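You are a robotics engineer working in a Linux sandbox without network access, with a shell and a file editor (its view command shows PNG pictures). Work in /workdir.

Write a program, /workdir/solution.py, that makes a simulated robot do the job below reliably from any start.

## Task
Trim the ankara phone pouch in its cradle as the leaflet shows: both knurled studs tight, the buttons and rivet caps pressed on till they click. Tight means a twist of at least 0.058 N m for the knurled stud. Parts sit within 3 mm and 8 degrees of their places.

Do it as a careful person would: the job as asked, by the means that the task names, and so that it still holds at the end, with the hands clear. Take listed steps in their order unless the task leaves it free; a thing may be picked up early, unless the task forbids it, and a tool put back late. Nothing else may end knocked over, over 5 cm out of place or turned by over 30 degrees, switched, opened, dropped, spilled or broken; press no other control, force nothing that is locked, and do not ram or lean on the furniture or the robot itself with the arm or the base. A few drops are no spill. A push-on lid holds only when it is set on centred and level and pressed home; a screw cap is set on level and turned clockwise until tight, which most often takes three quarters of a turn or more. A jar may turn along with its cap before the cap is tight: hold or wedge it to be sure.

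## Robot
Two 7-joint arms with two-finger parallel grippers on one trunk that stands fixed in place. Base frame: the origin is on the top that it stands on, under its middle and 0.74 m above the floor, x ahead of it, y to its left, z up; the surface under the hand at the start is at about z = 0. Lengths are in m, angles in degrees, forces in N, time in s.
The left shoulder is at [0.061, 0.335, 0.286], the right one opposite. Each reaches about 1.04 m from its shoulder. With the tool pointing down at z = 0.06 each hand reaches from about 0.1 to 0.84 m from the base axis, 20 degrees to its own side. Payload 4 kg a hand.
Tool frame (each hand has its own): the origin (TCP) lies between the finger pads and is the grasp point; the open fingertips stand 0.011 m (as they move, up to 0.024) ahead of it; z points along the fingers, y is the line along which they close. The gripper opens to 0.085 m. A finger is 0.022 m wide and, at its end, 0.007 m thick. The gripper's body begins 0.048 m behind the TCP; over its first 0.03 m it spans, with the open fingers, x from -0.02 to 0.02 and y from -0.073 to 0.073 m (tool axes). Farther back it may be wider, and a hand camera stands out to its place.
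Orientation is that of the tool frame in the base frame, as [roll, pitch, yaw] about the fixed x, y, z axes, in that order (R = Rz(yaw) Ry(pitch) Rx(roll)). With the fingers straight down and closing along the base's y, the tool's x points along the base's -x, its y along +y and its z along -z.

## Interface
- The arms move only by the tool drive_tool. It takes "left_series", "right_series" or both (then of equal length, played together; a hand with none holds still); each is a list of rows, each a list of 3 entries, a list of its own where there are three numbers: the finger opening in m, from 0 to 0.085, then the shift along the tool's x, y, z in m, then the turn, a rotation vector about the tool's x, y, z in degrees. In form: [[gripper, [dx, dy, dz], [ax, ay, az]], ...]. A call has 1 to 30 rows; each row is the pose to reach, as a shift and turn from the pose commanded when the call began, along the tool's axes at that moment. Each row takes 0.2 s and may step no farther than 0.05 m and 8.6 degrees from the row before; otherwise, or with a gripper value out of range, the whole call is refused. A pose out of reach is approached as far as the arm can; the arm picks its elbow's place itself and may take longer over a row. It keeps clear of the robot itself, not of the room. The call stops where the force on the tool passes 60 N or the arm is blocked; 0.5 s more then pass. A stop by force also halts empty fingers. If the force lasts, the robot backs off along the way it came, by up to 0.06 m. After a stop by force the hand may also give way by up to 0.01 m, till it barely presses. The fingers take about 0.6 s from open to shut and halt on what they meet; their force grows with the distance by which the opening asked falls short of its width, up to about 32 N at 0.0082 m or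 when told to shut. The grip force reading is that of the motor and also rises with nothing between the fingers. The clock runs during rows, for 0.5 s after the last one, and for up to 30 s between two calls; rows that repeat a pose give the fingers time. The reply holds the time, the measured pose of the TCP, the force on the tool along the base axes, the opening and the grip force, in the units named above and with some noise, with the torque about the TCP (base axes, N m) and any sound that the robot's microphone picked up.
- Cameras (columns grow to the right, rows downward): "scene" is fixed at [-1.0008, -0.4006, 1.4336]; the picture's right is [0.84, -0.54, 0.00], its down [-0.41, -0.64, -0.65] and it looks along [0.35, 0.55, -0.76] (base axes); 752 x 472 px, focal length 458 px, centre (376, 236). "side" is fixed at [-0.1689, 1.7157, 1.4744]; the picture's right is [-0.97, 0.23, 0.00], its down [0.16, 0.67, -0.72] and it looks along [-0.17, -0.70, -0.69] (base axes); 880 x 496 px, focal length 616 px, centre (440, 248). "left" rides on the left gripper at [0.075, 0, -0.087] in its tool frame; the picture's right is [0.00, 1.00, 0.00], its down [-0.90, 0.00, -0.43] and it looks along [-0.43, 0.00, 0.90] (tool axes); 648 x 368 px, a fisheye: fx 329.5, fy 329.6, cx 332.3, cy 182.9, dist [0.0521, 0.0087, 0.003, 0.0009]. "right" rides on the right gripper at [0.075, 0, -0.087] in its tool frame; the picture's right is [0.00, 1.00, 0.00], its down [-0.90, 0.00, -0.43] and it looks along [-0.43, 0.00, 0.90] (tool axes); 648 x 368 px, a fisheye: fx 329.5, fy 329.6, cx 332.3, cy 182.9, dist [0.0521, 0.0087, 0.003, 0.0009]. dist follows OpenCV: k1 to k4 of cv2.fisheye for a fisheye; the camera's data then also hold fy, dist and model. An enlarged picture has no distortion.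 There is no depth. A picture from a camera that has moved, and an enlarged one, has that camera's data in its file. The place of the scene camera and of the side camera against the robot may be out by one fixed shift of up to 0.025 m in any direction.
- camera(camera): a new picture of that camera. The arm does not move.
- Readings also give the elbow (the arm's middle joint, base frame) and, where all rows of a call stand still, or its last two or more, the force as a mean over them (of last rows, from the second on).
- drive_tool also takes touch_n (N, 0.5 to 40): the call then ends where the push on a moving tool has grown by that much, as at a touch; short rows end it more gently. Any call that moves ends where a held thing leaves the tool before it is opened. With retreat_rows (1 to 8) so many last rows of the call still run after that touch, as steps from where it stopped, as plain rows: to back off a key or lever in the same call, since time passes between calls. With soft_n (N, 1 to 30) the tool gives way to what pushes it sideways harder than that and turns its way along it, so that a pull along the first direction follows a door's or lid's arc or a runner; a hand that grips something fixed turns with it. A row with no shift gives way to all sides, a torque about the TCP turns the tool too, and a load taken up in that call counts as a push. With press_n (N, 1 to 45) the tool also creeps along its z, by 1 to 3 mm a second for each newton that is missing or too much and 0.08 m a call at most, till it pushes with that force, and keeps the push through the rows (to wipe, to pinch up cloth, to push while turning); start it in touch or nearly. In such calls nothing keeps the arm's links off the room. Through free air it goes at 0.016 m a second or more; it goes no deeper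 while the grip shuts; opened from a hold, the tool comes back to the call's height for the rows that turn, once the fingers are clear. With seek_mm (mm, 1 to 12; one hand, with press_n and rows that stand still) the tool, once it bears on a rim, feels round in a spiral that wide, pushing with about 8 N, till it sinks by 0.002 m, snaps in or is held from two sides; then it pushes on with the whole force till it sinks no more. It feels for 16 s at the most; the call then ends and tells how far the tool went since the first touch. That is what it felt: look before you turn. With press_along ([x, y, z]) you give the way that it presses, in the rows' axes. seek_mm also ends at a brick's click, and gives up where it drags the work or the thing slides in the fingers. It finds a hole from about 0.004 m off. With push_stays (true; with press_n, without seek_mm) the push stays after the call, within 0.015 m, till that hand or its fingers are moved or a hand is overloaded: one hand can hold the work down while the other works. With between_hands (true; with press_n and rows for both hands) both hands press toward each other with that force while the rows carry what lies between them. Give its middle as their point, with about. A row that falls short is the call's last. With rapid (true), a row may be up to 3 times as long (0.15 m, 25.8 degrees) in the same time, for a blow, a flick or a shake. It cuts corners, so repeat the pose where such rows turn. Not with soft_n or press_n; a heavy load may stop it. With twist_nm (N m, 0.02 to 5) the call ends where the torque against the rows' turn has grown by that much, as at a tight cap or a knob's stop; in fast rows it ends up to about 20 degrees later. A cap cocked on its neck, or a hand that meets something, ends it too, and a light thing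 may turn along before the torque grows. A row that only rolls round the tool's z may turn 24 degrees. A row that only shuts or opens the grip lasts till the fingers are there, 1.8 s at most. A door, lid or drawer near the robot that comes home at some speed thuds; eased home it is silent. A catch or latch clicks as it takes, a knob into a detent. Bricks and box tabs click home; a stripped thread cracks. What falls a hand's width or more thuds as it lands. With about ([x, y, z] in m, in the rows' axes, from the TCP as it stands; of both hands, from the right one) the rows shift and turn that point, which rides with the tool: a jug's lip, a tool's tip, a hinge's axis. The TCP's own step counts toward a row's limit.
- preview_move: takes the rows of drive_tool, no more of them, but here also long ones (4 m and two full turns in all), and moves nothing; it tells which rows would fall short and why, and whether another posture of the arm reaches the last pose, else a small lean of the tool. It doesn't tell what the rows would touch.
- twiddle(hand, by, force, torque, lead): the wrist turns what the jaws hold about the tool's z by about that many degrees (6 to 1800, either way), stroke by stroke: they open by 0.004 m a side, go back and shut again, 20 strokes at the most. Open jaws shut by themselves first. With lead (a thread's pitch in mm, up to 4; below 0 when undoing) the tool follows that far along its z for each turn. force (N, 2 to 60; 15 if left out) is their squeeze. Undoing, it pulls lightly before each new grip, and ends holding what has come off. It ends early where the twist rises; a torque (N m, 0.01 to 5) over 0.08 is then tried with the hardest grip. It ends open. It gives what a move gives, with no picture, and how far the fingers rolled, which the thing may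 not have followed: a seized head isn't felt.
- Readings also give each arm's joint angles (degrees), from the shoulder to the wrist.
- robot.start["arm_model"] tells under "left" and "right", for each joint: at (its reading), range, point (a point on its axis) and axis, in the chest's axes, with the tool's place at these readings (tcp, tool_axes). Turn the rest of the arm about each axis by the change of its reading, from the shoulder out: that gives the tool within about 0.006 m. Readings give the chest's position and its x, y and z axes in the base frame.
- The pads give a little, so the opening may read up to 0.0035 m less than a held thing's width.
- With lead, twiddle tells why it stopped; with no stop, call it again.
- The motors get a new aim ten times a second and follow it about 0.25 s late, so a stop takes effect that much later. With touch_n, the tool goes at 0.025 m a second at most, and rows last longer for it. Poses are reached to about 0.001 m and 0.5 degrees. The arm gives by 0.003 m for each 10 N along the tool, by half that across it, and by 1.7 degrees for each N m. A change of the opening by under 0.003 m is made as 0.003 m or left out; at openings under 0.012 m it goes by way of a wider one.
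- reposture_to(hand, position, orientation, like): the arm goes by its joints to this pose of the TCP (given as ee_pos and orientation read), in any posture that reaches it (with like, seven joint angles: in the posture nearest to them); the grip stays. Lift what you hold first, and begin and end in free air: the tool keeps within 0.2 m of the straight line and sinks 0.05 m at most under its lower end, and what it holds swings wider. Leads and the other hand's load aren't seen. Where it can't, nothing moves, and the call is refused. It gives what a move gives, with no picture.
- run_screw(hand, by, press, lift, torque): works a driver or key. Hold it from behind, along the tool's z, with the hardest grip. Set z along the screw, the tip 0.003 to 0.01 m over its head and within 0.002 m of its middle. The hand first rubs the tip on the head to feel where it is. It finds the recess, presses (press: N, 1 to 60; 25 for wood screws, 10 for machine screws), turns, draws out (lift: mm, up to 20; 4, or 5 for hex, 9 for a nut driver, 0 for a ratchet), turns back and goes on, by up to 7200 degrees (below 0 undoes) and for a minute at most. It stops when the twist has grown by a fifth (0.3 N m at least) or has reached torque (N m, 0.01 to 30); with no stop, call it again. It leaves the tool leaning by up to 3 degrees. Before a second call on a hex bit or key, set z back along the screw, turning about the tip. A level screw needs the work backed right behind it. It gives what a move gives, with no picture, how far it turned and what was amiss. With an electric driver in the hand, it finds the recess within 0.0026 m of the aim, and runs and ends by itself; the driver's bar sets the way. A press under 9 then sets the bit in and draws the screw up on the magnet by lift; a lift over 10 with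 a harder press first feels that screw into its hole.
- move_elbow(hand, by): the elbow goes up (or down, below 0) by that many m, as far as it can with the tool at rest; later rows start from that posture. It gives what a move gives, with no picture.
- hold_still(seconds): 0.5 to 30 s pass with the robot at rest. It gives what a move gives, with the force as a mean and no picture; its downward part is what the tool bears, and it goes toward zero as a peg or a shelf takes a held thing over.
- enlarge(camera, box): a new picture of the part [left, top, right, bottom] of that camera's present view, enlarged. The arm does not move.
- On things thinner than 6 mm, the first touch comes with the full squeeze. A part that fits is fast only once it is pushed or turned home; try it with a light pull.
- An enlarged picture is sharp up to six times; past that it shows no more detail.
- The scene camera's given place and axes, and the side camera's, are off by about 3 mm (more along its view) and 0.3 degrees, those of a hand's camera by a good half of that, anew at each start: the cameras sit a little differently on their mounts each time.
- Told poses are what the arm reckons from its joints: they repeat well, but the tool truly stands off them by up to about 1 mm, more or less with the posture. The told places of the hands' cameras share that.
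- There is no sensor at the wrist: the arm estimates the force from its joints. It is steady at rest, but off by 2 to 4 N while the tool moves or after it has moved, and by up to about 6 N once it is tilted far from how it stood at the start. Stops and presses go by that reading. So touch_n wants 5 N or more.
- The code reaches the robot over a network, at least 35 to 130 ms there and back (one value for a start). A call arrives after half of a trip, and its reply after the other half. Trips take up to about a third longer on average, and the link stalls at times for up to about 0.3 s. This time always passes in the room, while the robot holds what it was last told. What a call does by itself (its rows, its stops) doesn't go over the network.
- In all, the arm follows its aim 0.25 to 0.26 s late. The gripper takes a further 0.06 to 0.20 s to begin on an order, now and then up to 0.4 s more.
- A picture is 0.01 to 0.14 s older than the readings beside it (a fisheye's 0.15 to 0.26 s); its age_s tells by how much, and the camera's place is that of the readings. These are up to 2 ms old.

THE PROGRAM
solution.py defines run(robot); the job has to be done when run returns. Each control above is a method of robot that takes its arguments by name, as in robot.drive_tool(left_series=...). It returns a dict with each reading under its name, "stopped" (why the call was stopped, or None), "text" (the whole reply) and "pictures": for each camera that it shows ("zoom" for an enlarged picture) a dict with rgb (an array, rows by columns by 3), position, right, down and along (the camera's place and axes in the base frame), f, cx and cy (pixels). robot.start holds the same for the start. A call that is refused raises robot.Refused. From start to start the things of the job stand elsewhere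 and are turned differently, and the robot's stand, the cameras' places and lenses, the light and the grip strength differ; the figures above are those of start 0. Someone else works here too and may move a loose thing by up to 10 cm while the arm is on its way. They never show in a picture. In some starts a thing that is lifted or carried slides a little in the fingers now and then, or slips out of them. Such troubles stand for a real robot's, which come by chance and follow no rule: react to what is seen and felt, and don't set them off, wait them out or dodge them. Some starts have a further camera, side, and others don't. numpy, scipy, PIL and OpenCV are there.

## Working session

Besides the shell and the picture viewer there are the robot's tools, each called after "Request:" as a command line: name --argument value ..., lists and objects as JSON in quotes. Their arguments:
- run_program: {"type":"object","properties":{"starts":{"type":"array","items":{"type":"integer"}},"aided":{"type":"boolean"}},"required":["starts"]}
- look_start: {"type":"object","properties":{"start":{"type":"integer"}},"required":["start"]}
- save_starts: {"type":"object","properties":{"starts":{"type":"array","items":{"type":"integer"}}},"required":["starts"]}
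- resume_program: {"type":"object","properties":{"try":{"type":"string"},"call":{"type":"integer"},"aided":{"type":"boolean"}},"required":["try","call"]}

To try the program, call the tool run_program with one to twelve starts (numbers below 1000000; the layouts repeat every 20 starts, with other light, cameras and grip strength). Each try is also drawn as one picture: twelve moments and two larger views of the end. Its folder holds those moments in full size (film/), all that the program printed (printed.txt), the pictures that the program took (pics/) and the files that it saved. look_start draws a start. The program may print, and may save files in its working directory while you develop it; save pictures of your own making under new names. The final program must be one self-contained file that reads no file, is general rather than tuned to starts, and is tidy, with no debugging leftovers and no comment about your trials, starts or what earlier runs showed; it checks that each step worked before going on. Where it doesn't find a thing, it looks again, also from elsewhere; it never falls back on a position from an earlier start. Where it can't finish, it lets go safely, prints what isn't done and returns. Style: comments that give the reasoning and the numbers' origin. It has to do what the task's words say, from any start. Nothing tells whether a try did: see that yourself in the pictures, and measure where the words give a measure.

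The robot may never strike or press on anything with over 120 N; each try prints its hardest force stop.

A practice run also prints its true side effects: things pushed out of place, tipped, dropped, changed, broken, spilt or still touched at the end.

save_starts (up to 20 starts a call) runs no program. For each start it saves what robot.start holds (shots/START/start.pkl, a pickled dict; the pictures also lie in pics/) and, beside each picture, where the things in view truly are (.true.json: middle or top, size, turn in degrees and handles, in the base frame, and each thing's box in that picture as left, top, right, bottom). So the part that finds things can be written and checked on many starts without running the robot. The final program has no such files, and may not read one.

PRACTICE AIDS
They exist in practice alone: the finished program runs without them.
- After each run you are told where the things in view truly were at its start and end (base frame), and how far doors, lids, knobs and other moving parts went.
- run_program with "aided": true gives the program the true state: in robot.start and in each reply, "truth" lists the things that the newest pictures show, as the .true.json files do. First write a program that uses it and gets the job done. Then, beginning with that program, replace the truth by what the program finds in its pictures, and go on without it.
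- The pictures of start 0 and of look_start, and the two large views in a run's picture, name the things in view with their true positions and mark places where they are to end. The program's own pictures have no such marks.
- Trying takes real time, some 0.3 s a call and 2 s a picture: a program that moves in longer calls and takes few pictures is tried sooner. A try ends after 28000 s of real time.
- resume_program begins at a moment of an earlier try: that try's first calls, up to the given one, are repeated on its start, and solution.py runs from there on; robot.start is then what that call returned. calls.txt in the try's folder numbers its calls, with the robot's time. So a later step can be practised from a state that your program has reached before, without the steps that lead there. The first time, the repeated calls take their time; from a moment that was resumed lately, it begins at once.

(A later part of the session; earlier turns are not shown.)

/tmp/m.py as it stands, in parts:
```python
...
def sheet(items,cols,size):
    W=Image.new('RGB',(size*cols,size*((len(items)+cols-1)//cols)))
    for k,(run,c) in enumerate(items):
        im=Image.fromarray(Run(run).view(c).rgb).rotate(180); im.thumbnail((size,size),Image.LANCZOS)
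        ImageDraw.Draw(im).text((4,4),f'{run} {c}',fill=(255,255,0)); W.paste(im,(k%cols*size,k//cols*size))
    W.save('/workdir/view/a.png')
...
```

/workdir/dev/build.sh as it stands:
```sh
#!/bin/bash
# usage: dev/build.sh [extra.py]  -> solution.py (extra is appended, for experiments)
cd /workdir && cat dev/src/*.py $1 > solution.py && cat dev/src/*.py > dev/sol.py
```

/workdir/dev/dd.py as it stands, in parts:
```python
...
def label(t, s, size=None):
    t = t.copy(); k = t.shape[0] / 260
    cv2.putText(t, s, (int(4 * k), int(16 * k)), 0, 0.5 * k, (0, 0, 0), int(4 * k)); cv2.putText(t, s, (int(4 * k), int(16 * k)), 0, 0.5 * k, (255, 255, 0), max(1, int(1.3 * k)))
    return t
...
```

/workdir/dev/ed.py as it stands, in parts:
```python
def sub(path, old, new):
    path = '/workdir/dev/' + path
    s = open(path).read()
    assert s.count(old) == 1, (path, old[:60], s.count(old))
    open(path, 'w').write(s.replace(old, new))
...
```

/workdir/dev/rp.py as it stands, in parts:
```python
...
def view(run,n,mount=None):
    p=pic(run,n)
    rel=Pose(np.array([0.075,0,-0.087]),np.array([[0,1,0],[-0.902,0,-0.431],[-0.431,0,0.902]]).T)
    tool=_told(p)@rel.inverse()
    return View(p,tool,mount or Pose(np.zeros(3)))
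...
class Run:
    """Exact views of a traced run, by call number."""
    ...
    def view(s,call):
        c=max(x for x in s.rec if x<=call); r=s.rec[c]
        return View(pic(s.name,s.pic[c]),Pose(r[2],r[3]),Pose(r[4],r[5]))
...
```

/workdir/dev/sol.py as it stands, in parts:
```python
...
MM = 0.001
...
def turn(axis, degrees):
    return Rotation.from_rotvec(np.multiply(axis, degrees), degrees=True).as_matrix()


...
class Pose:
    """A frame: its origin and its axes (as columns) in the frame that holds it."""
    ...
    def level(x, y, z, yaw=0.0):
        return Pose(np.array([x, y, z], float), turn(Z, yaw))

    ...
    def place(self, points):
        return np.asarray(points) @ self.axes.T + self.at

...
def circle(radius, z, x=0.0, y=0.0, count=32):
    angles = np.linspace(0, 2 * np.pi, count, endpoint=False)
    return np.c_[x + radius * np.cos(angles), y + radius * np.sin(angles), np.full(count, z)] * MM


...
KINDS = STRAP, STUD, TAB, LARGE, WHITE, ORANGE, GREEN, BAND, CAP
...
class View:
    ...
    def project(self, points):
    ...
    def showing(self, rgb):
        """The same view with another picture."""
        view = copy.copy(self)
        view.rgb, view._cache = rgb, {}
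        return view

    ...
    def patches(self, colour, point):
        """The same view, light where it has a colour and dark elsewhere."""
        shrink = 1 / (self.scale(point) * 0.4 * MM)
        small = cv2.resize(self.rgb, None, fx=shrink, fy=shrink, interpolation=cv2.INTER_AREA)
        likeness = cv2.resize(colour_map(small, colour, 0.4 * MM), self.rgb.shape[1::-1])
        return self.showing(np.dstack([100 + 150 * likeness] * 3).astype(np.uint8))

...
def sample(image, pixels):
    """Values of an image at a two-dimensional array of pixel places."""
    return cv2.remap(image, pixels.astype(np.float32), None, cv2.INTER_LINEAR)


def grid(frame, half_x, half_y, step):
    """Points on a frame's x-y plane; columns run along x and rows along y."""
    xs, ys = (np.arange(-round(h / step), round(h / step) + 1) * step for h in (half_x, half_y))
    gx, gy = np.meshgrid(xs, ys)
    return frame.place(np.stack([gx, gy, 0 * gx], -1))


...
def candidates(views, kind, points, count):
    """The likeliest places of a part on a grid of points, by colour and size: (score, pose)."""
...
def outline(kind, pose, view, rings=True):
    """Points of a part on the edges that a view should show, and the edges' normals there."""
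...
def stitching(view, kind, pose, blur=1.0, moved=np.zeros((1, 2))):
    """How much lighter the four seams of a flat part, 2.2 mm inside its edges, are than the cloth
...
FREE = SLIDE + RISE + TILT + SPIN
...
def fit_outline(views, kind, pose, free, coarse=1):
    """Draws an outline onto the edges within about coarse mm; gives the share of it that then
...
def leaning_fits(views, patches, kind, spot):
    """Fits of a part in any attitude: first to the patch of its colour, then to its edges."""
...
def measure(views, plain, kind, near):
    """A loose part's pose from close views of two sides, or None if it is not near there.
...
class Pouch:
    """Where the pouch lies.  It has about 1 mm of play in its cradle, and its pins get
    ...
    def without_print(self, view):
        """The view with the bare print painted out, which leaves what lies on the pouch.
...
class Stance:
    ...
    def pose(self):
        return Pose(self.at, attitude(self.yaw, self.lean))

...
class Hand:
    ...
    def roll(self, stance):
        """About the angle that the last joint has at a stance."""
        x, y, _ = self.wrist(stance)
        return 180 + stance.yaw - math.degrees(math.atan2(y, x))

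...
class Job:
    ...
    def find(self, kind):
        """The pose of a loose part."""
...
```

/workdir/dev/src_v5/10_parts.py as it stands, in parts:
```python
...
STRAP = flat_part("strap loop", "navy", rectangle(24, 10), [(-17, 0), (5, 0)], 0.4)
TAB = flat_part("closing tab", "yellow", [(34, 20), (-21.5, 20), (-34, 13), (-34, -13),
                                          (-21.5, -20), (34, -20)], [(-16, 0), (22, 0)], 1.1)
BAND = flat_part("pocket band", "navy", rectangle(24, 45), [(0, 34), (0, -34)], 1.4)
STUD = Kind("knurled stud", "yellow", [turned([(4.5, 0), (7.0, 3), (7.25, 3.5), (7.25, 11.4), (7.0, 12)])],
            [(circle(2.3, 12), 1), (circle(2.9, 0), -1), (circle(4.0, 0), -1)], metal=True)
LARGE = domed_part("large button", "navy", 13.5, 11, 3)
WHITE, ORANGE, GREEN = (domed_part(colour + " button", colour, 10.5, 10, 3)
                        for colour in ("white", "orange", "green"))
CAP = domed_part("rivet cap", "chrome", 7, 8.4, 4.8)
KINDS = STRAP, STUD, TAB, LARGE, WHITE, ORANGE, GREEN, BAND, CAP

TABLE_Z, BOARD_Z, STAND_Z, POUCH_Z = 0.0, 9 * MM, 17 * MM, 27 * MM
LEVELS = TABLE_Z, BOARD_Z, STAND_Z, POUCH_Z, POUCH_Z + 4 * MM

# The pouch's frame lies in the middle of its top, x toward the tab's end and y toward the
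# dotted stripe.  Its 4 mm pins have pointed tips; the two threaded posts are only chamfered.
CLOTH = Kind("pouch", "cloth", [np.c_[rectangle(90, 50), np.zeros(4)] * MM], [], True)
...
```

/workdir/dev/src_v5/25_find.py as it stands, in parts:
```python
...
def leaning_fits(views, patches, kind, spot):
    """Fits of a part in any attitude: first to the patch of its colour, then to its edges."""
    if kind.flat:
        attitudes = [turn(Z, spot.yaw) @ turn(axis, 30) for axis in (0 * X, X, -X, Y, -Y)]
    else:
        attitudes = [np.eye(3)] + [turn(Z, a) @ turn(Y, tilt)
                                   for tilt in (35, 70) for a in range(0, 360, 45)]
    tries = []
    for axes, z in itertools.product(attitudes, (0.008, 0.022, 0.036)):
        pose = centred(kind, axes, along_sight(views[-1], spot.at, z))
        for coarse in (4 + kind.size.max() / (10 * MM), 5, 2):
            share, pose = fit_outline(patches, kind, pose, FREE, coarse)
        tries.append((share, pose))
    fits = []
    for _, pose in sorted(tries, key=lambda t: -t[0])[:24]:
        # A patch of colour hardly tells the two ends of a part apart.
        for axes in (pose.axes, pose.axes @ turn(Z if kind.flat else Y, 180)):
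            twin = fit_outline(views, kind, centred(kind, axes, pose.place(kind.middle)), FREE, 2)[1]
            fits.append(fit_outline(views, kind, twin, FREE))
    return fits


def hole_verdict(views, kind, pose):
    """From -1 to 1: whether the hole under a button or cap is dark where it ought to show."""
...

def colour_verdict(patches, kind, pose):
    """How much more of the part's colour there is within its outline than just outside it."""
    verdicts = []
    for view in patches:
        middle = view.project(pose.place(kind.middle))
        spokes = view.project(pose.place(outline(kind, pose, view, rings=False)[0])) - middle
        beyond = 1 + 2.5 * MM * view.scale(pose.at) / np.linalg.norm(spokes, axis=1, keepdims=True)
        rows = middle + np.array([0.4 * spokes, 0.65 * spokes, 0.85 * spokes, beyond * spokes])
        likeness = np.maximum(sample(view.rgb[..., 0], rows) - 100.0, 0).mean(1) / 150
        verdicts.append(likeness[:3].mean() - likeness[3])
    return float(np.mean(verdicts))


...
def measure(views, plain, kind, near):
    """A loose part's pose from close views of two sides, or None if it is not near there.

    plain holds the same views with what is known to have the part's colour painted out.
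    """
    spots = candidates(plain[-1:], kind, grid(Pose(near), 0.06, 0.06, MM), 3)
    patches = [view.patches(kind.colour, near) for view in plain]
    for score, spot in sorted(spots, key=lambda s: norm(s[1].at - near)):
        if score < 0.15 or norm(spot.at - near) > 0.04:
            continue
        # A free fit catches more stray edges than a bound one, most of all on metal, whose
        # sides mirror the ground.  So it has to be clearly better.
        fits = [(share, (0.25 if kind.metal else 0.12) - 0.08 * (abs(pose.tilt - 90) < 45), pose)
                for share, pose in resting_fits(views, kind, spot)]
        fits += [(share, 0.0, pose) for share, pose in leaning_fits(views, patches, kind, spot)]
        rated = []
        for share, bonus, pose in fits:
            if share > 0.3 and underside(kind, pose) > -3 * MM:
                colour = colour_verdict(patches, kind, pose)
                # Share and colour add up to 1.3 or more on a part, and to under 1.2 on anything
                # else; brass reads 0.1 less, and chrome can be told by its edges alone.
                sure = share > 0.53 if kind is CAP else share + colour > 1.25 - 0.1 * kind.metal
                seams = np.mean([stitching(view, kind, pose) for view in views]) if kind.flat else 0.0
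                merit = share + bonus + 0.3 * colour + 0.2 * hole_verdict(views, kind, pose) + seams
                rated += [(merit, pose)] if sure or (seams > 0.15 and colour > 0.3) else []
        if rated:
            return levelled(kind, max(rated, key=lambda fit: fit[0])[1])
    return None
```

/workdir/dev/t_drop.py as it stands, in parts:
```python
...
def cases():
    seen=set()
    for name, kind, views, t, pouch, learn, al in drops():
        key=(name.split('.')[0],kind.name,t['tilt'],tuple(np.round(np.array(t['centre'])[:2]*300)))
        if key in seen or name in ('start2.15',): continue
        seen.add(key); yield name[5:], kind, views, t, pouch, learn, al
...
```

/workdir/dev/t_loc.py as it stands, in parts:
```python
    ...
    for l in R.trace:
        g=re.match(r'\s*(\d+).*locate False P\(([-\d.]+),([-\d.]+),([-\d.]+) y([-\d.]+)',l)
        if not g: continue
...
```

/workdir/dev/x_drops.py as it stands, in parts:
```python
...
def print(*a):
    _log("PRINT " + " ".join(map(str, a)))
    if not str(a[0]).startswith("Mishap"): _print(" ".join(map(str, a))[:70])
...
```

```bash
cd /workdir; cat runs/01[789]_start*/trace.txt | grep -a " hold " | sed -E 's/.* F ([0-9]+) W.*/\1/' | sort -n | uniq -c | tr '\n' ';'; echo; cat dev/ed.py dev/fail.sh dev/rp.py; cat dev/t_drop.py | head -40; sed -n 60,97p dev/src/20_view.py
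```

```text
      1 2;      5 9;     21 10;     11 11;     44 12;     27 13;     29 14;     14 15;     42 16;     25 17;     41 18;     40 19;     57 20;     37 21;     35 22;     35 23;     19 24;     14 25;     19 26;     13 27;     10 28;     12 29;      3 30;      1 32;      1 35;      1  210   276   !! hold Trouble: the strap loop is not in the fingers;
def sub(path, old, new):
    path = '/workdir/dev/' + path
    s = open(path).read()
    assert s.count(old) == 1, (path, old[:60], s.count(old))
    open(path, 'w').write(s.replace(old, new))
def between(path, a, b, new):
    path = '/workdir/dev/' + path
    s = open(path).read()
    i = s.index(a); j = s.index(b, i) if b else len(s)
    open(path, 'w').write(s[:i] + new + s[j:])
#!/bin/bash
# the last injected drop of a run, briefly
f=/workdir/runs/$1/trace.txt
n=$(grep -an INJECT $f | tail -1 | cut -d: -f1)
tail -n +$n $f | grep -a "INJECT\|measure\|plan \|refit\|Mishap\|RESULT\|hold \|lower\|lay_down" | grep -av "injected" | sed 's/\[V,V\] //g; s/ mount [^]]*\]//; s/ cpu[0-9.]*//; s/\[60, [0-9]*, 9\] y90.0 t0//; s/  */ /g' | cut -c1-${3:-175} | head -${2:-14}
"""Views from a run's saved pictures."""
import sys,glob,json,os,pickle;sys.path.insert(0,'/workdir/dev')
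import numpy as np, cv2, ds
from sol import *
from PIL import Image
_s=pickle.load(open('/workdir/shots/0/start.pkl','rb'))
def _told(p): return Pose(np.array(p['position'],float),np.array([p[n] for n in ('right','down','along')],float).T)
KN={'strap loop':STRAP,'tab':TAB,'band':BAND,'stud':STUD,'large':LARGE,'white':WHITE,'orange cov':ORANGE,'green cov':GREEN,'rivet':CAP}
def pic(run,n):
    f=[f for f in glob.glob(f'/workdir/runs/{run}/pics/{n:03d}_*.png') if 'scene' not in f and 'side' not in f][0]
    p=json.load(open(f[:-4]+'.json'));p['rgb']=np.array(Image.open(f).convert('RGB'));return p
def numbers(run): return sorted({int(os.path.basename(f)[:3]) for f in glob.glob(f'/workdir/runs/{run}/pics/*.png')})
def view(run,n,mount=None):
    p=pic(run,n)
    rel=Pose(np.array([0.075,0,-0.087]),np.array([[0,1,0],[-0.902,0,-0.431],[-0.431,0,0.902]]).T)
    tool=_told(p)@rel.inverse()
    return View(p,tool,mount or Pose(np.zeros(3)))
def truth0(k):
    T={}
    for f in glob.glob(f'/workdir/shots/{k%20}/pics/*.true.json'):
        d=json.load(open(f))
        for t in (d if isinstance(d,list) else d['things']): T[(t['name'],tuple(t['centre']))]=t
    return list(T.values())
class Run:
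    """Exact views of a traced run, by call number."""
    def __init__(s,name):
        import pn
        s.dir,calls,pics=pn.table(name); s.name=os.path.basename(s.dir); s.pic=dict(zip(calls[-len(pics):],pics)); s.rec={}
        f=open(s.dir+'/views.pkl','rb')
        while True:
            try: r=pickle.load(f)
            except EOFError: break
            s.rec[r[0]]=r
        s.trace=open(s.dir+'/trace.txt',errors='ignore').read().splitlines()
    def view(s,call):
        c=max(x for x in s.rec if x<=call); r=s.rec[c]
        return View(pic(s.name,s.pic[c]),Pose(r[2],r[3]),Pose(r[4],r[5]))
    def pouch(s,pose):
        st=pickle.load(open(s.dir+'/state.pkl','rb')); p=Pouch(pose)
        p.marks,p.looks,p.print=np.c_[st['marks'][:,:2],np.zeros(len(st['marks']))],st['looks'].astype(np.float32),st['print'].astype(np.float32); return p
import sys,time; sys.path.insert(0,'/workdir/dev')
from dd import *
import importlib
def centre(kind,p): return p.place(kind.middle+(0.009*X if kind is STRAP else 0))
def overlay(v,kind,p,c,size=220):
    r=(0.55*kind.size.max()+0.012)*v.scale(c); m=v.project(c); k=size/(2*r)
    im=cv2.warpAffine(v.rgb,np.array([[k,0,size/2-k*m[0]],[0,k,size/2-k*m[1]]]),(size,size),flags=cv2.INTER_AREA)
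    if p is not None:
        for a in (v.project(p.place(outline(kind,p,v)[0]))-m)*k+size/2: cv2.circle(im,tuple(np.round(a).astype(int)),1,(0,255,255),-1)
    return im
def cases():
    seen=set()
    for name, kind, views, t, pouch, learn, al in drops():
        key=(name.split('.')[0],kind.name,t['tilt'],tuple(np.round(np.array(t['centre'])[:2]*300)))
        if key in seen or name in ('start2.15',): continue
        seen.add(key); yield name[5:], kind, views, t, pouch, learn, al
if __name__=="__main__":
    T=[];R=[]
    for i,(name, kind, views, t, pouch, learn, al) in enumerate(cases()):
        if i%2!=int(sys.argv[1]) or (len(sys.argv)>2 and not any(a in kind.name or a==name for a in sys.argv[2:])): continue
        c=np.array(t['centre']); t0=time.time(); Q={}
        for fn in ('resting_fits','leaning_fits'):
            def w(*a,f=globals()[fn],fn=fn):
                r=f(*a); Q[fn]=r; return r
            setattr(sol,fn,w)
        plain=views
        if kind.colour=='navy':
            P=Pouch(pouch)
            for v,q in learn: P.learn(v,q)
            plain=[P.without_print(v) for v in views]
        p=measure(views,plain,kind,c+[0.004,-0.004,0])
        q=" ".join("%.2f"%max(x[0] for x in r) for r in Q.values())
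        bad=p is None or norm(centre(kind,p)-c)>0.0045 or abs(p.tilt-t['tilt'])>8 and not (kind.flat and t['tilt']==180)
        print("%d %s %s %s "%(t['tilt'],name,kind.name[:5],q)+("None" if p is None else "%s t%d"%(np.round((centre(kind,p)-c)*1000).astype(int).tolist(),round(p.tilt)))+" %.0fs"%(time.time()-t0)+(" BAD" if bad else ""))
        if bad: T.append(label(overlay(views[-1],kind,p,c,300),"%s t%d/%d"%(name,t['tilt'],p.tilt if p else -1)))
    if T: sheet(T,5,300,'d'+sys.argv[1])
        mask = np.zeros(self.rgb.shape[:2], np.uint8)
        hull = cv2.convexHull(np.clip(self.project(pose.place(kind.cloud)), -9999, 9999).astype(np.int32))
        cv2.fillConvexPoly(mask, hull, 1)
        return cv2.polylines(mask, [hull], True, 1, math.ceil(3 * MM * self.scale(pose.at)))

    def painted(self, mask):
        """The same view with the masked pixels in a dark teal, which no part has."""
        return self.showing(np.where(mask[..., None], np.uint8([40, 55, 52]), self.rgb))

    def patches(self, colour, point):
        """The same view, light where it has a colour and dark elsewhere."""
        shrink = 1 / (self.scale(point) * 0.4 * MM)
        small = cv2.resize(self.rgb, None, fx=shrink, fy=shrink, interpolation=cv2.INTER_AREA)
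        likeness = cv2.resize(colour_map(small, colour, 0.4 * MM), self.rgb.shape[1::-1])
        return self.showing(np.dstack([100 + 150 * likeness] * 3).astype(np.uint8))

    def filtered(self, blur):
        """After a blur of so many pixels: the colour gradient's products (xx, xy, yy), and the
        lightness.  The logarithm makes what is in the hand's shadow count as in the sun."""
        blur = round(max(blur, 1.0) * 4) / 4
        if blur not in self._cache:
            image = cv2.GaussianBlur(np.log(self.rgb.astype(np.float32) + 25.0), (0, 0), blur)
            gx, gy = (cv2.Sobel(image, cv2.CV_32F, *d, scale=blur / 8) for d in ((1, 0), (0, 1)))
            self._cache[blur] = (np.dstack([g.sum(-1) for g in (gx * gx, gx * gy, gy * gy)]),
                                 image.mean(-1))
        return self._cache[blur]


def sample(image, pixels):
    """Values of an image at a two-dimensional array of pixel places."""
    return cv2.remap(image, pixels.astype(np.float32), None, cv2.INTER_LINEAR)


def grid(frame, half_x, half_y, step):
    """Points on a frame's x-y plane; columns run along x and rows along y."""
    xs, ys = (np.arange(-round(h / step), round(h / step) + 1) * step for h in (half_x, half_y))
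    gx, gy = np.meshgrid(xs, ys)
    return frame.place(np.stack([gx, gy, 0 * gx], -1))
```

```bash
cd /workdir; bash dev/fail.sh 019_start27 60 | cut -c1-190
```

```text
 185 275 INJECT strap at S(266.1,203.5,90.0 y-90 l0)
 231 332 measure strap [266.9, 201.0, 28.7] -> None TRUE [337, 193, 29] y-90.0 t0 [274, 184, 36] y-91.0 t46 q=0.28,0.26
 237 338 measure strap [271.1, 194.5, 21.0] -> None TRUE [337, 193, 29] y-90.0 t0 [274, 184, 36] y-91.0 t46 q=0.37,0.25
 243 344 measure strap [277.1, 338.5, 21.0] -> None TRUE [337, 193, 29] y-90.0 t0 [274, 184, 36] y-91.0 t46 
 249 349 measure strap [325.1, 338.5, 21.0] -> None TRUE [337, 193, 29] y-90.0 t0 [274, 184, 36] y-91.0 t46 q=0.31,0.24
 254 357 measure strap [241.1, 350.5, 21.0] -> None TRUE [337, 193, 29] y-90.0 t0 [274, 184, 36] y-91.0 t46 
 254 357 PRINT Mishap: no loose strap loop is to be seen
 298 414 measure strap [266.7, 201.0, 28.8] -> P(271.0,192.8,34.0 y88.7 t49.6) TRUE [337, 193, 29] y-90.0 t0 [274, 184, 36] y-91.0 t46 q=0.30,0.19
 300 422 plan strap-35 P(271.0,192.8,34.0 y88.7 t49.6) -> Plan(33.9 right S(272.4,189.8,51.8 y-92 l0) S(412.2,249.8,73.1 y-145 l0) a0 BENCH)
 302 427 refit R strap P(271.0,192.8,34.0 y88.7 t49.6) 0.0045 -> P(272.7,192.0,34.0 y88.6 t49.6) TRUE [337, 193, 29] y-90.0 t0 [274, 184, 36] y-91.0 t46 q=0.66
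 310 437 hold R -> None at [271.9, 192.0, 34.0] gap 12.5 F 2 W [-3.8, 1.4, 0.8] held [2.6, 0.0, 16.0]
 311 438 > lay_down R S(412.2,249.8,73.1 y-145 l0)
 322 464 measure strap [414.7, 251.0, 18.1] -> None TRUE [339, 193, 29] y-89.0 t0 [278, 184, 39] y-92.0 t90 
 328 469 measure strap [271.8, 159.9, 21.0] -> None TRUE [339, 193, 29] y-89.0 t0 [278, 184, 39] y-92.0 t90 
 333 474 measure strap [325.8, 345.9, 21.0] -> None TRUE [339, 193, 29] y-89.0 t0 [278, 184, 39] y-92.0 t90 
 333 474 PRINT Mishap: no loose strap loop is to be seen
 377 531 measure strap [268.3, 200.5, 28.9] -> None TRUE [339, 193, 29] y-89.0 t0 [278, 184, 39] y-92.0 t90 q=0.28,0.22
 383 537 measure strap [273.6, 201.2, 21.0] -> None TRUE [339, 193, 29] y-89.0 t0 [278, 184, 39] y-92.0 t90 q=0.22,0.15
 389 544 measure strap [324.6, 336.2, 21.0] -> None TRUE [339, 193, 29] y-89.0 t0 [278, 184, 39] y-92.0 t90 
 395 552 measure strap [276.6, 336.2, 21.0] -> None TRUE [339, 193, 29] y-89.0 t0 [278, 184, 39] y-92.0 t90 
 400 560 measure strap [360.6, 348.2, 21.0] -> None TRUE [339, 193, 29] y-89.0 t0 [278, 184, 39] y-92.0 t90 
 406 565 measure strap [270.6, 162.2, 21.0] -> None TRUE [339, 193, 29] y-89.0 t0 [278, 184, 39] y-92.0 t90 
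 406 565 PRINT Mishap: no loose strap loop is to be seen
 450 622 measure strap [268.2, 200.3, 28.7] -> None TRUE [339, 193, 29] y-89.0 t0 [278, 184, 39] y-92.0 t90 q=0.27,0.19
 457 636 measure strap [276.9, 338.2, 21.0] -> None TRUE [339, 193, 29] y-89.0 t0 [278, 184, 39] y-92.0 t90 
 464 644 measure strap [276.9, 194.2, 21.0] -> None TRUE [339, 193, 29] y-89.0 t0 [278, 184, 39] y-92.0 t90 q=0.30,0.20
 470 653 measure strap [321.9, 338.2, 21.0] -> None TRUE [339, 193, 29] y-89.0 t0 [278, 184, 39] y-92.0 t90 
 475 662 measure strap [240.9, 350.2, 21.0] -> None TRUE [339, 193, 29] y-89.0 t0 [278, 184, 39] y-92.0 t90 
 475 662 PRINT Mishap: no loose strap loop is to be seen
 519 717 measure strap [268.1, 200.3, 28.6] -> None TRUE [339, 193, 29] y-89.0 t0 [278, 184, 39] y-92.0 t90 q=0.37,0.23
 525 723 measure strap [268.9, 172.0, 21.0] -> None TRUE [339, 193, 29] y-89.0 t0 [278, 184, 39] y-92.0 t90 
 531 728 measure strap [280.9, 208.0, 21.0] -> None TRUE [339, 193, 29] y-89.0 t0 [278, 184, 39] y-92.0 t90 q=0.30,0.23
 536 735 measure strap [325.9, 343.0, 21.0] -> None TRUE [339, 193, 29] y-89.0 t0 [278, 184, 39] y-92.0 t90 q=0.36,0.22
 536 735 PRINT Mishap: no loose strap loop is to be seen
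 536 735 RESULT strap-35 FAILED time 487 TRUE [339, 193, 29] y-89.0 t0 [278, 184, 39] y-92.0 t90 
```

```bash
cd /workdir
bash dev/build.sh; cd dev; python3 sheet.py 4 300 019_start27:228 019_start27:230 019_start27:374 019_start27:376; cat sheet.py; grep -a -n "" ../runs/019_start27/calls.txt | sed -n 226,233p | cut -c1-100
```

```text
import sys; sys.path.insert(0,'/workdir/dev')
from rp import *
from PIL import ImageDraw
def sheet(items,cols,size):
    W=Image.new('RGB',(size*cols,size*((len(items)+cols-1)//cols)))
    for k,(run,c) in enumerate(items):
        im=Image.fromarray(Run(run).view(c).rgb).rotate(180); im.thumbnail((size,size),Image.LANCZOS)
        ImageDraw.Draw(im).text((4,4),f'{run} {c}',fill=(255,255,0)); W.paste(im,(k%cols*size,k//cols*size))
    W.save('/workdir/view/a.png')
if __name__=='__main__':
    sheet([(a.split(':')[0],int(a.split(':')[1])) for a in sys.argv[3:]],int(sys.argv[1]),int(sys.argv[2]))
226:226 325.8 s preview_move
227:227 329.5 s drive_tool
228:228 329.6 s enlarge
229:229 331.5 s drive_tool
230:230 331.6 s enlarge
231:231 331.7 s enlarge
232:232 333.6 s preview_move
233:233 335.5 s drive_tool
```

View /workdir/view/a.png

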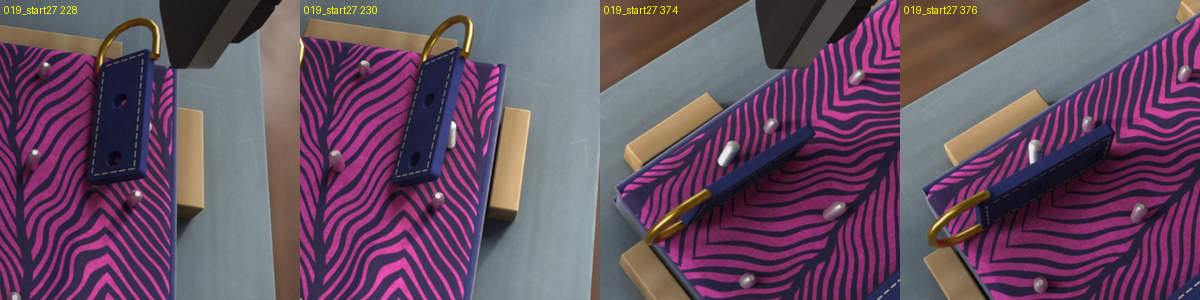

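```bash
cd /workdir/dev; grep -a "locate" ../runs/019_start27/trace.txt | awk '$1>=200 && $1<=380' | cut -c1-100; cat > t_lean.py <<'E'
import sys,time; sys.path.insert(0,'/workdir/dev')
from rp import *
import sol,re
def P(s):
    x,y,z,yaw=map(float,re.search(r'P\(([-\d.]+),([-\d.]+),([-\d.]+) y([-\d.]+)',s).groups()); return Pose.level(x/1e3,y/1e3,z/1e3,yaw)
def case(run,call):
    R=Run(run); line=[l for l in R.trace if l.split()[0]==str(call) and ' measure ' in l][0]
    kind=[k for k in KINDS if k.name.split()[0]==line.split('[V,V] [V,V] ')[1].split()[0]][0]
    near=np.array(eval(re.search(r' (\[[-\d., ]+\]) ->',line).group(1)))/1e3
    pouch=P([l for l in R.trace if ' locate ' in l and int(l.split()[0])<=call][-1])
    start=max(int(l.split()[0]) for l in R.trace if '> inspect' in l and int(l.split()[0])<call)
    cs=[c for c in sorted(R.rec) if start<c<=call][:2]
    views=[R.view(c) for c in cs]; p=R.pouch(pouch)
    plain=[p.without_print(v) for v in views] if kind.colour=='navy' else views
    return views,plain,kind,near,line[line.find('TRUE'):]
def overlay(v,kind,p):
    im=v.rgb.copy()
    if p is not None:
        for a in v.project(p.place(outline(kind,p,v)[0])): cv2.circle(im,tuple(np.round(a).astype(int)),2,(0,255,255),-1)
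    return cv2.resize(im,(300,300),interpolation=cv2.INTER_AREA)
if __name__=='__main__':
    T=[]
    for a in sys.argv[1:]:
        views,plain,kind,near,tr=case(a.split(':')[0],int(a.split(':')[1])); t0=time.time()
        p=measure(views,plain,kind,near)
        print(a,None if p is None else (np.round(p.place(kind.middle)*1e3).tolist(),round(p.yaw),round(p.tilt)),tr[:90],'%.0fs'%(time.time()-t0))
        T.append(np.vstack([overlay(views[-1],kind,p),overlay(plain[-1].patches(kind.colour,near),kind,p)]))
    Image.fromarray(np.hstack(T)).save('/workdir/view/a.png')
E
python3 t_lean.py 019_start27:231 019_start27:298 019_start27:377 019_start27:450
```

```text
 223   322  locate True P(301.8,249.1,26.7 y-89.9 t0.0) 48/99
 231   332   locate True P(301.2,249.5,27.2 y-89.9 t0.0) 102/160
 237   338   locate True P(301.6,249.6,26.7 y-89.9 t0.0) 86/153
 243   344   locate True P(301.5,249.6,27.2 y-90.0 t0.0) 466/507
 249   349   locate True P(301.8,249.9,27.1 y-90.0 t0.0) 625/730
 290   401  locate True P(301.6,249.0,26.8 y-89.9 t0.0) 69/122
 298   414   locate True P(300.2,249.8,26.9 y-90.0 t0.0) 407/491
 328   469   locate True P(300.6,249.2,26.8 y-89.2 t0.0) 92/151
 369   520  locate True P(302.6,249.0,26.9 y-89.2 t0.0) 81/131
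 377   531   locate True P(300.8,248.2,26.8 y-89.1 t0.0) 96/138
019_start27:231 None TRUE [337, 193, 29] y-90.0 t0 [274, 184, 36] y-91.0 t46 [60, 831, 9] y90.0 t0 q=0.28,0.26 3s
019_start27:298 ([272.0, 193.0, 35.0], 89, 50) TRUE [337, 193, 29] y-90.0 t0 [274, 184, 36] y-91.0 t46 [60, 831, 9] y90.0 t0 q=0.30,0.19 3s
019_start27:377 None TRUE [339, 193, 29] y-89.0 t0 [278, 184, 39] y-92.0 t90 [60, 831, 9] y90.0 t0 cpu1.6 q=0.2 3s
019_start27:450 None TRUE [339, 193, 29] y-89.0 t0 [278, 184, 39] y-92.0 t90 [60, 831, 9] y90.0 t0 q=0.27,0.19 3s
```

View /workdir/view/a.png

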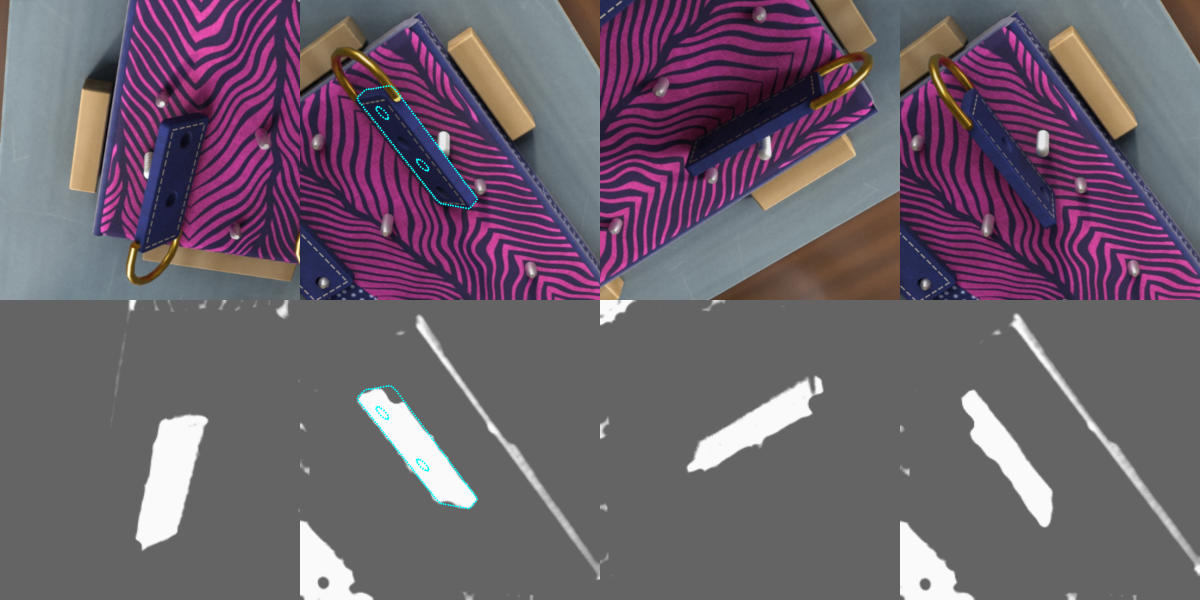

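```bash
cd /workdir/dev; cat > /tmp/fl.py <<'E'
import sys; sys.path.insert(0,'/workdir/dev')
from t_drop import *
T=[]
for name, kind, views, t, pouch, learn, al in cases():
    if kind.flat:
        print(name,kind.name[:5],t['tilt'],end='; ')
        if t['tilt']>100: T.append(label(overlay(views[-1],kind,None,np.array(t['centre']),300),"%s t%d"%(name,t['tilt'])))
if T: sheet(T[:8],4,300,'a')
E
python3 /tmp/fl.py
```

```text
1.8 pocke 17; 1.9 strap 180; 1.10 strap 21; 1.11 closi 9; 2.12 pocke 0; 2.13 strap 7; 2.14 closi 36; 2.16 strap 37; 4.7 closi 22; 4.10 strap 180; 4.13 pocke 16; 7.7 strap 0; 7.11 closi 0; 7.13 pocke 16; 8.7 strap 11; 8.8 pocke 0; 8.10 closi 0; 8.15 strap 20; 9.6 strap 35; 9.8 strap 0; 9.11 pocke 40; 
```

View /workdir/view/a.png

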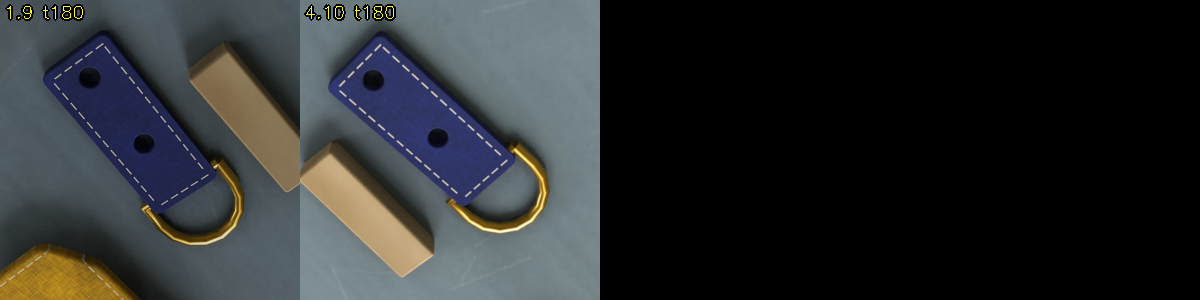

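```bash
cd /workdir/dev; cat > /tmp/e1.py <<'E'
import sys; sys.path.insert(0,'/workdir/dev')
from ed import *
# ---- parts
sub('src/10_parts.py','''KINDS = STRAP, STUD, TAB, LARGE, WHITE, ORANGE, GREEN, BAND, CAP
''','''KINDS = STRAP, STUD, TAB, LARGE, WHITE, ORANGE, GREEN, BAND, CAP
D_RING = np.roll(circle(11.5, 2, x=28), 8, axis=0)[:17]       # along a strap's brass wire

# Half the sides of the stands that the parts lie on at first, and the height of any peg, in mm.
STANDS = {STRAP: (20, 6, 0), TAB: (15, 11, 0), BAND: (13, 25, 0), LARGE: (9, 9, 5), CAP: (5, 5, 5),
          **dict.fromkeys((WHITE, ORANGE, GREEN), (7, 7, 5)), STUD: (5, 5, 0)}
''')
# ---- find
sub('src/25_find.py','''        attitudes = [turn(Z, spot.yaw) @ turn(axis, 30) for axis in (0 * X, X, -X, Y, -Y)]
''','''        attitudes = [spot.axes] + [spot.axes @ turn(axis, tilt)
                                   for tilt in (30, 70) for axis in (X, -X, Y, -Y)]
''')
sub('src/25_find.py','''def colour_verdict(''','''def ring_verdict(brass, pose):
    """From 0 to 1: how much of a strap's D-ring is where it ought to be."""
    return sum(np.maximum(sample(view.rgb[..., 0], view.project(pose.place(D_RING))[None]) - 100.0, 0).mean()
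               for view in brass) / 300


def colour_verdict(''')
sub('src/25_find.py','''    patches = [view.patches(kind.colour, near) for view in plain]
''','''    patches = [view.patches(kind.colour, near) for view in plain]
    brass = [view.patches("yellow", near) for view in views if kind is STRAP]
''')
sub('src/25_find.py','''                merit = share + bonus + 0.3 * colour + 0.2 * hole_verdict(views, kind, pose) + seams
''','''                ends = hole_verdict(views, kind, pose) + ring_verdict(brass, pose)
                merit = share + bonus + 0.3 * colour + 0.2 * ends + seams
''')
E
python3 /tmp/e1.py; cd ..; bash dev/build.sh; cd dev; python3 t_lean.py 019_start27:231 019_start27:298 019_start27:377 019_start27:450 019_start27:519; cat td.sh
```

```text
019_start27:231 None TRUE [337, 193, 29] y-90.0 t0 [274, 184, 36] y-91.0 t46 [60, 831, 9] y90.0 t0 q=0.28,0.26 4s
019_start27:298 ([272.0, 193.0, 35.0], -91, 50) TRUE [337, 193, 29] y-90.0 t0 [274, 184, 36] y-91.0 t46 [60, 831, 9] y90.0 t0 q=0.30,0.19 4s
019_start27:377 ([277.0, 192.0, 38.0], -92, 90) TRUE [339, 193, 29] y-89.0 t0 [278, 184, 39] y-92.0 t90 [60, 831, 9] y90.0 t0 cpu1.6 q=0.2 4s
019_start27:450 ([277.0, 193.0, 38.0], -92, 90) TRUE [339, 193, 29] y-89.0 t0 [278, 184, 39] y-92.0 t90 [60, 831, 9] y90.0 t0 q=0.27,0.19 4s
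019_start27:519 ([278.0, 192.0, 38.0], -92, 92) TRUE [339, 193, 29] y-89.0 t0 [278, 184, 39] y-92.0 t90 [60, 831, 9] y90.0 t0 cpu1.6 q=0.3 4s
cd /workdir; export OMP_NUM_THREADS=1 OPENBLAS_NUM_THREADS=1
(python3 dev/t_drop.py 0 "$@" > /tmp/f.txt &  python3 dev/t_drop.py 1 "$@" > /tmp/r.txt; wait); cat /tmp/f.txt /tmp/r.txt | sort -n | awk '{printf "%s | ", $0; if (NR%3==0) print ""}'
```

View /workdir/view/a.png

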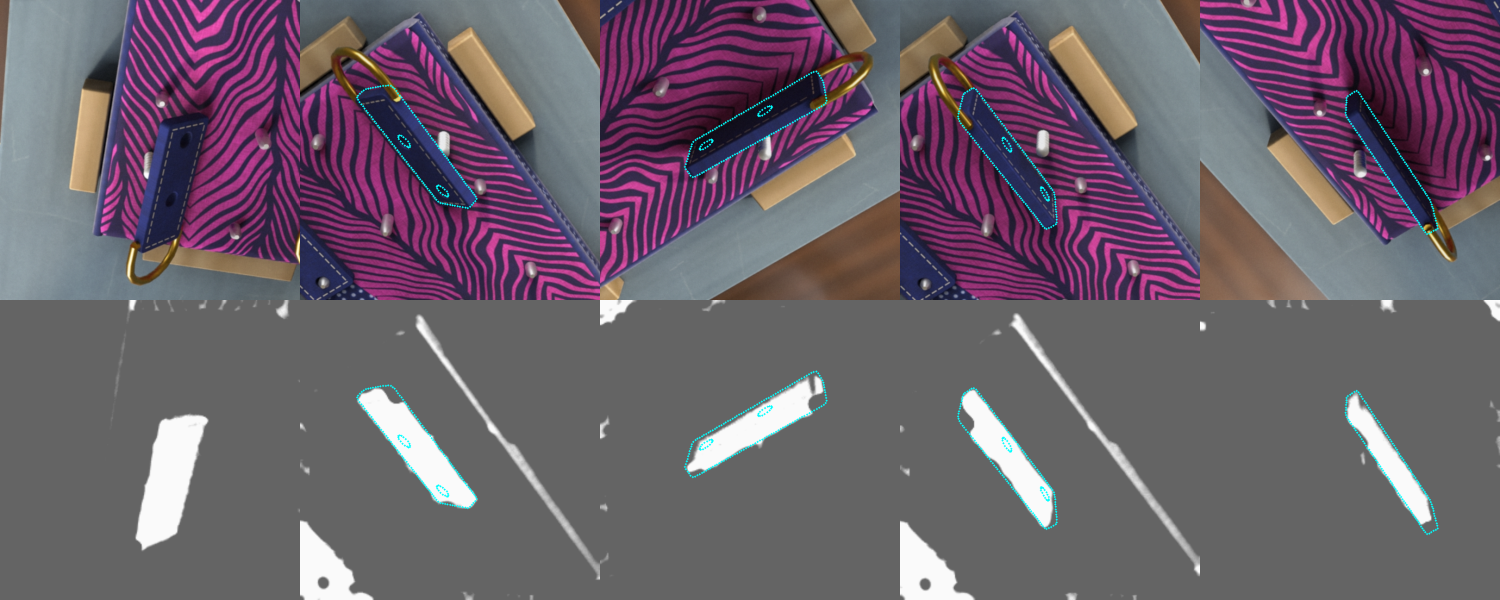

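```bash
cd /workdir/dev; cat > /tmp/d.py <<'E'
import sys; sys.path.insert(0,'/workdir/dev')
from t_lean import *
views,plain,kind,near,tr=case('019_start27',231)
spots = candidates(plain[-1:], kind, grid(Pose(near), 0.06, 0.06, MM), 3)
patches = [view.patches(kind.colour, near) for view in plain]
for s,spot in spots:
    print(round(s,2),np.round(spot.at*1e3),spot.yaw)
    fits=sorted(leaning_fits(views,patches,kind,spot),key=lambda f:-f[0])
    for sh,p in fits[:6]: print('   %.2f'%sh,np.round(p.place(kind.middle)*1e3),round(p.yaw),round(p.tilt),'%.2f %.2f'%(colour_verdict(patches,kind,p),np.mean([stitching(v,kind,p) for v in views])))
E
python3 /tmp/d.py; bash td.sh strap clos pock
```

```text
0.69 [274. 188.  29.] 96.00000000000001
   0.58 [275. 189.  29.] 89 47 0.50 0.07
   0.58 [275. 189.  29.] 89 47 0.50 0.07
   0.58 [275. 189.  29.] 89 47 0.50 0.07
   0.58 [275. 189.  29.] 89 47 0.50 0.07
   0.58 [275. 189.  29.] 89 47 0.50 0.07
   0.58 [275. 189.  29.] 89 47 0.50 0.07
0 2.12 pocke 0.52 0.54 [0, 2, 0] t0 6s | 0 7.11 closi 0.83 0.85 [2, -1, 0] t0 4s | 0 7.7 strap 0.72 0.47 [0, 0, 0] t0 7s | 
0 8.10 closi 0.82 0.82 [-2, 1, 0] t0 4s | 0 8.8 pocke 0.55 0.46 [-1, 0, 0] t0 7s | 0 9.8 strap 0.70 0.73 [0, -1, 0] t0 7s | 
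7 2.13 strap 0.61 0.92 [0, -1, -1] t8 6s | 9 1.11 closi 0.40 0.88 [0, -2, 0] t8 4s | 11 8.7 strap 0.41 0.96 [-1, -2, 0] t11 7s | 
16 4.13 pocke 0.30 0.47 [1, -1, -2] t15 6s | 16 7.13 pocke 0.28 0.51 [1, 0, -3] t18 6s | 17 1.8 pocke 0.28 0.37 [0, -2, 0] t20 7s | 
20 8.15 strap 0.37 0.88 [0, -2, -1] t20 7s | 21 1.10 strap 0.57 0.92 [0, -1, -1] t21 6s | 22 4.7 closi 0.25 0.79 [1, -2, 0] t22 4s | 
35 9.6 strap 0.31 0.74 [1, 17, -1] t35 7s BAD | 36 2.14 closi 0.35 0.44 [3, -1, 4] t27 4s BAD | 37 2.16 strap 0.22 0.28 None 6s BAD | 
40 9.11 pocke 0.22 0.59 [0, 1, 0] t42 6s | 180 1.9 strap 0.82 0.81 [1, -1, 0] t0 7s | 180 4.10 strap 0.71 0.70 [1, 1, 0] t0 7s | 
```

```bash
cd /workdir; python3 -c "
from PIL import Image
import glob
ims=[Image.open(f) for f in ('view/d0.png','view/d1.png')]
print([i.size for i in ims])
W=Image.new('RGB',(1200,300))
W.paste(ims[0].crop((0,0,600,300)),(0,0));W.paste(ims[1].crop((0,0,600,300)),(600,0));W.save('view/a.png')"; ls -la view/d0.png view/d1.png
```

```text
[(1500, 300), (1500, 300)]
-rw-r--r-- 1 agent agent 156559 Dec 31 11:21 view/d0.png
-rw-r--r-- 1 agent agent 273658 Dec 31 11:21 view/d1.png
```

View /workdir/view/a.png

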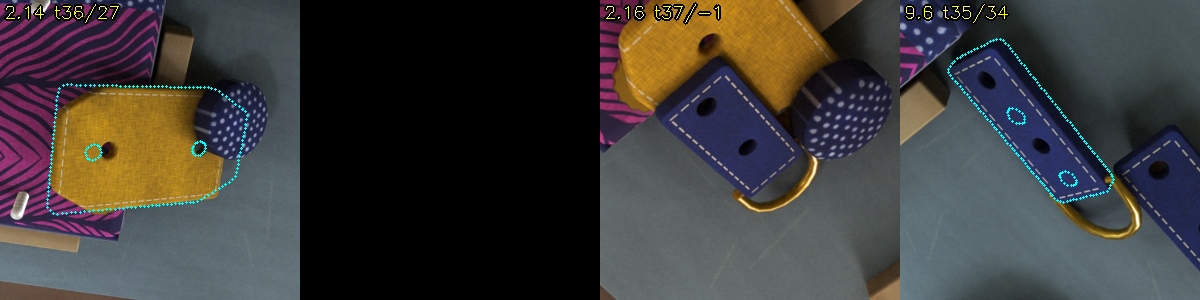

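```bash
cd /workdir/dev; cat > /tmp/d.py <<'E'
import sys; sys.path.insert(0,'/workdir/dev')
from t_drop import *
T=[]
for name, kind, views, t, pouch, learn, al in cases():
    if kind is STRAP and name in('7.7','8.7','9.6','1.9'):
        c=np.array(t['centre']); p=measure(views,views,kind,c+[0.004,-0.004,0])
        brass=[v.patches('yellow',c) for v in views]
        print(name,ring_verdict(brass,p),ring_verdict(brass,p@Pose.level(0,0,0,180)))
        if name=='9.6':
            p=p@Pose.level(0,0,0,180)
            patches=[v.patches('navy',c) for v in views]
            for q in (p,p@Pose.level(0,0,0,180)):
                sh,q=fit_outline(views,kind,fit_outline(views,kind,q,FREE,2)[1],FREE)
                print(sh,np.round(q.at*1e3,1),q.yaw,q.tilt,ring_verdict(brass,q),colour_verdict(patches,kind,q),np.mean([stitching(v,kind,q) for v in views]))
        v=views[-1]; im=v.rgb.copy()
        for a in v.project(p.place(D_RING)): cv2.circle(im,tuple(np.round(a).astype(int)),2,(0,255,255),-1)
        T.append(overlay(v.showing(im),kind,None,c,300))
sheet(T,4,300,'a')
E
python3 /tmp/d.py
```

```text
1.9 0.8068627450980392 0.0
7.7 0.6203921568627451 0.0
8.7 0.8 0.0
9.6 0.6590196078431372 0.0
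0.48255813953488375 [344.7 129.6  13.8] 87.21885320331299 36.50089790962638 0.0 0.9803492063492063 0.10124546
0.622093023255814 [344.8 129.6  13.9] -92.76448424823374 36.59497465882501 0.6427450980392156 0.9808095238095238 0.10810459
```

View /workdir/view/a.png

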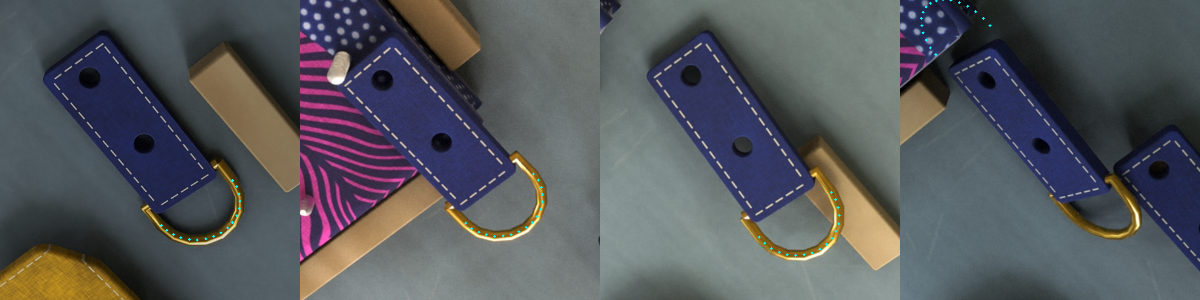

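```bash
cd /workdir/dev; cat > /tmp/d.py <<'E'
import sys; sys.path.insert(0,'/workdir/dev')
from t_drop import *
for name, kind, views, t, pouch, learn, al in cases():
    if kind is STRAP and name in('9.6','2.16'):
        c=np.array(t['centre']); near=c+[0.004,-0.004,0]
        P=Pouch(pouch)
        for v,q in learn: P.learn(v,q)
        plain=[P.without_print(v) for v in views]
        brass=[v.patches('yellow',c) for v in views]
        spots = candidates(plain[-1:], kind, grid(Pose(near), 0.06, 0.06, MM), 3)
        patches = [view.patches(kind.colour, near) for view in plain]
        print(name,c)
        for s,spot in spots[:2]:
            print(round(s,2),np.round(spot.at*1e3),spot.yaw)
            fits=sorted(leaning_fits(views,patches,kind,spot),key=lambda f:-f[0]); seen=set()
            for sh,p in fits:
                k=(round(p.yaw/3),round(p.tilt/3),round(sh*20))
                if k in seen or len(seen)>4: continue
                seen.add(k);print('   %.2f'%sh,np.round(p.place(kind.middle)*1e3),round(p.yaw),round(p.tilt),'%.2f %.2f %.2f'%(colour_verdict(patches,kind,p),np.mean([stitching(v,kind,p) for v in views]),ring_verdict(brass,p)))
E
python3 /tmp/d.py
```

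```text
2.16 [0.283 0.038 0.028]
0.66 [293.  38.  28.] 150.0
   0.28 [299.  33.  29.] 143 34 0.53 -0.04 0.00
   0.27 [296.  36.  26.] -35 36 0.41 0.01 0.10
   0.26 [299.  45.  34.] 152 72 -0.14 -0.06 0.00
   0.26 [299.  45.  34.] -28 72 -0.14 -0.06 0.00
   0.25 [297.  35.  22.] 151 30 0.29 -0.00 0.02
9.6 [0.343 0.122 0.017]
0.67 [342. 130.  17.] 72.0
   0.74 [343. 130.  16.] 87 35 1.00 0.28 0.00
   0.72 [343. 130.  16.] 87 35 1.00 0.28 0.00
   0.62 [344. 130.  16.] -93 37 0.98 0.11 0.64
   0.49 [344. 130.  15.] 87 37 0.98 0.10 0.00
   0.47 [340. 130.   2.] -93 61 0.70 -0.02 0.23
0.49 [361.  83.  17.] 72.0
   0.58 [361.  84.  15.] 90 13 0.93 0.03 0.00
   0.57 [361.  84.  15.] 90 16 0.93 0.04 0.00
   0.55 [361.  83.  16.] -91 4 0.94 0.09 0.13
   0.52 [362.  84.  18.] 90 1 0.95 0.24 0.00
   0.52 [362.  84.  18.] -90 1 0.95 0.26 0.13
```

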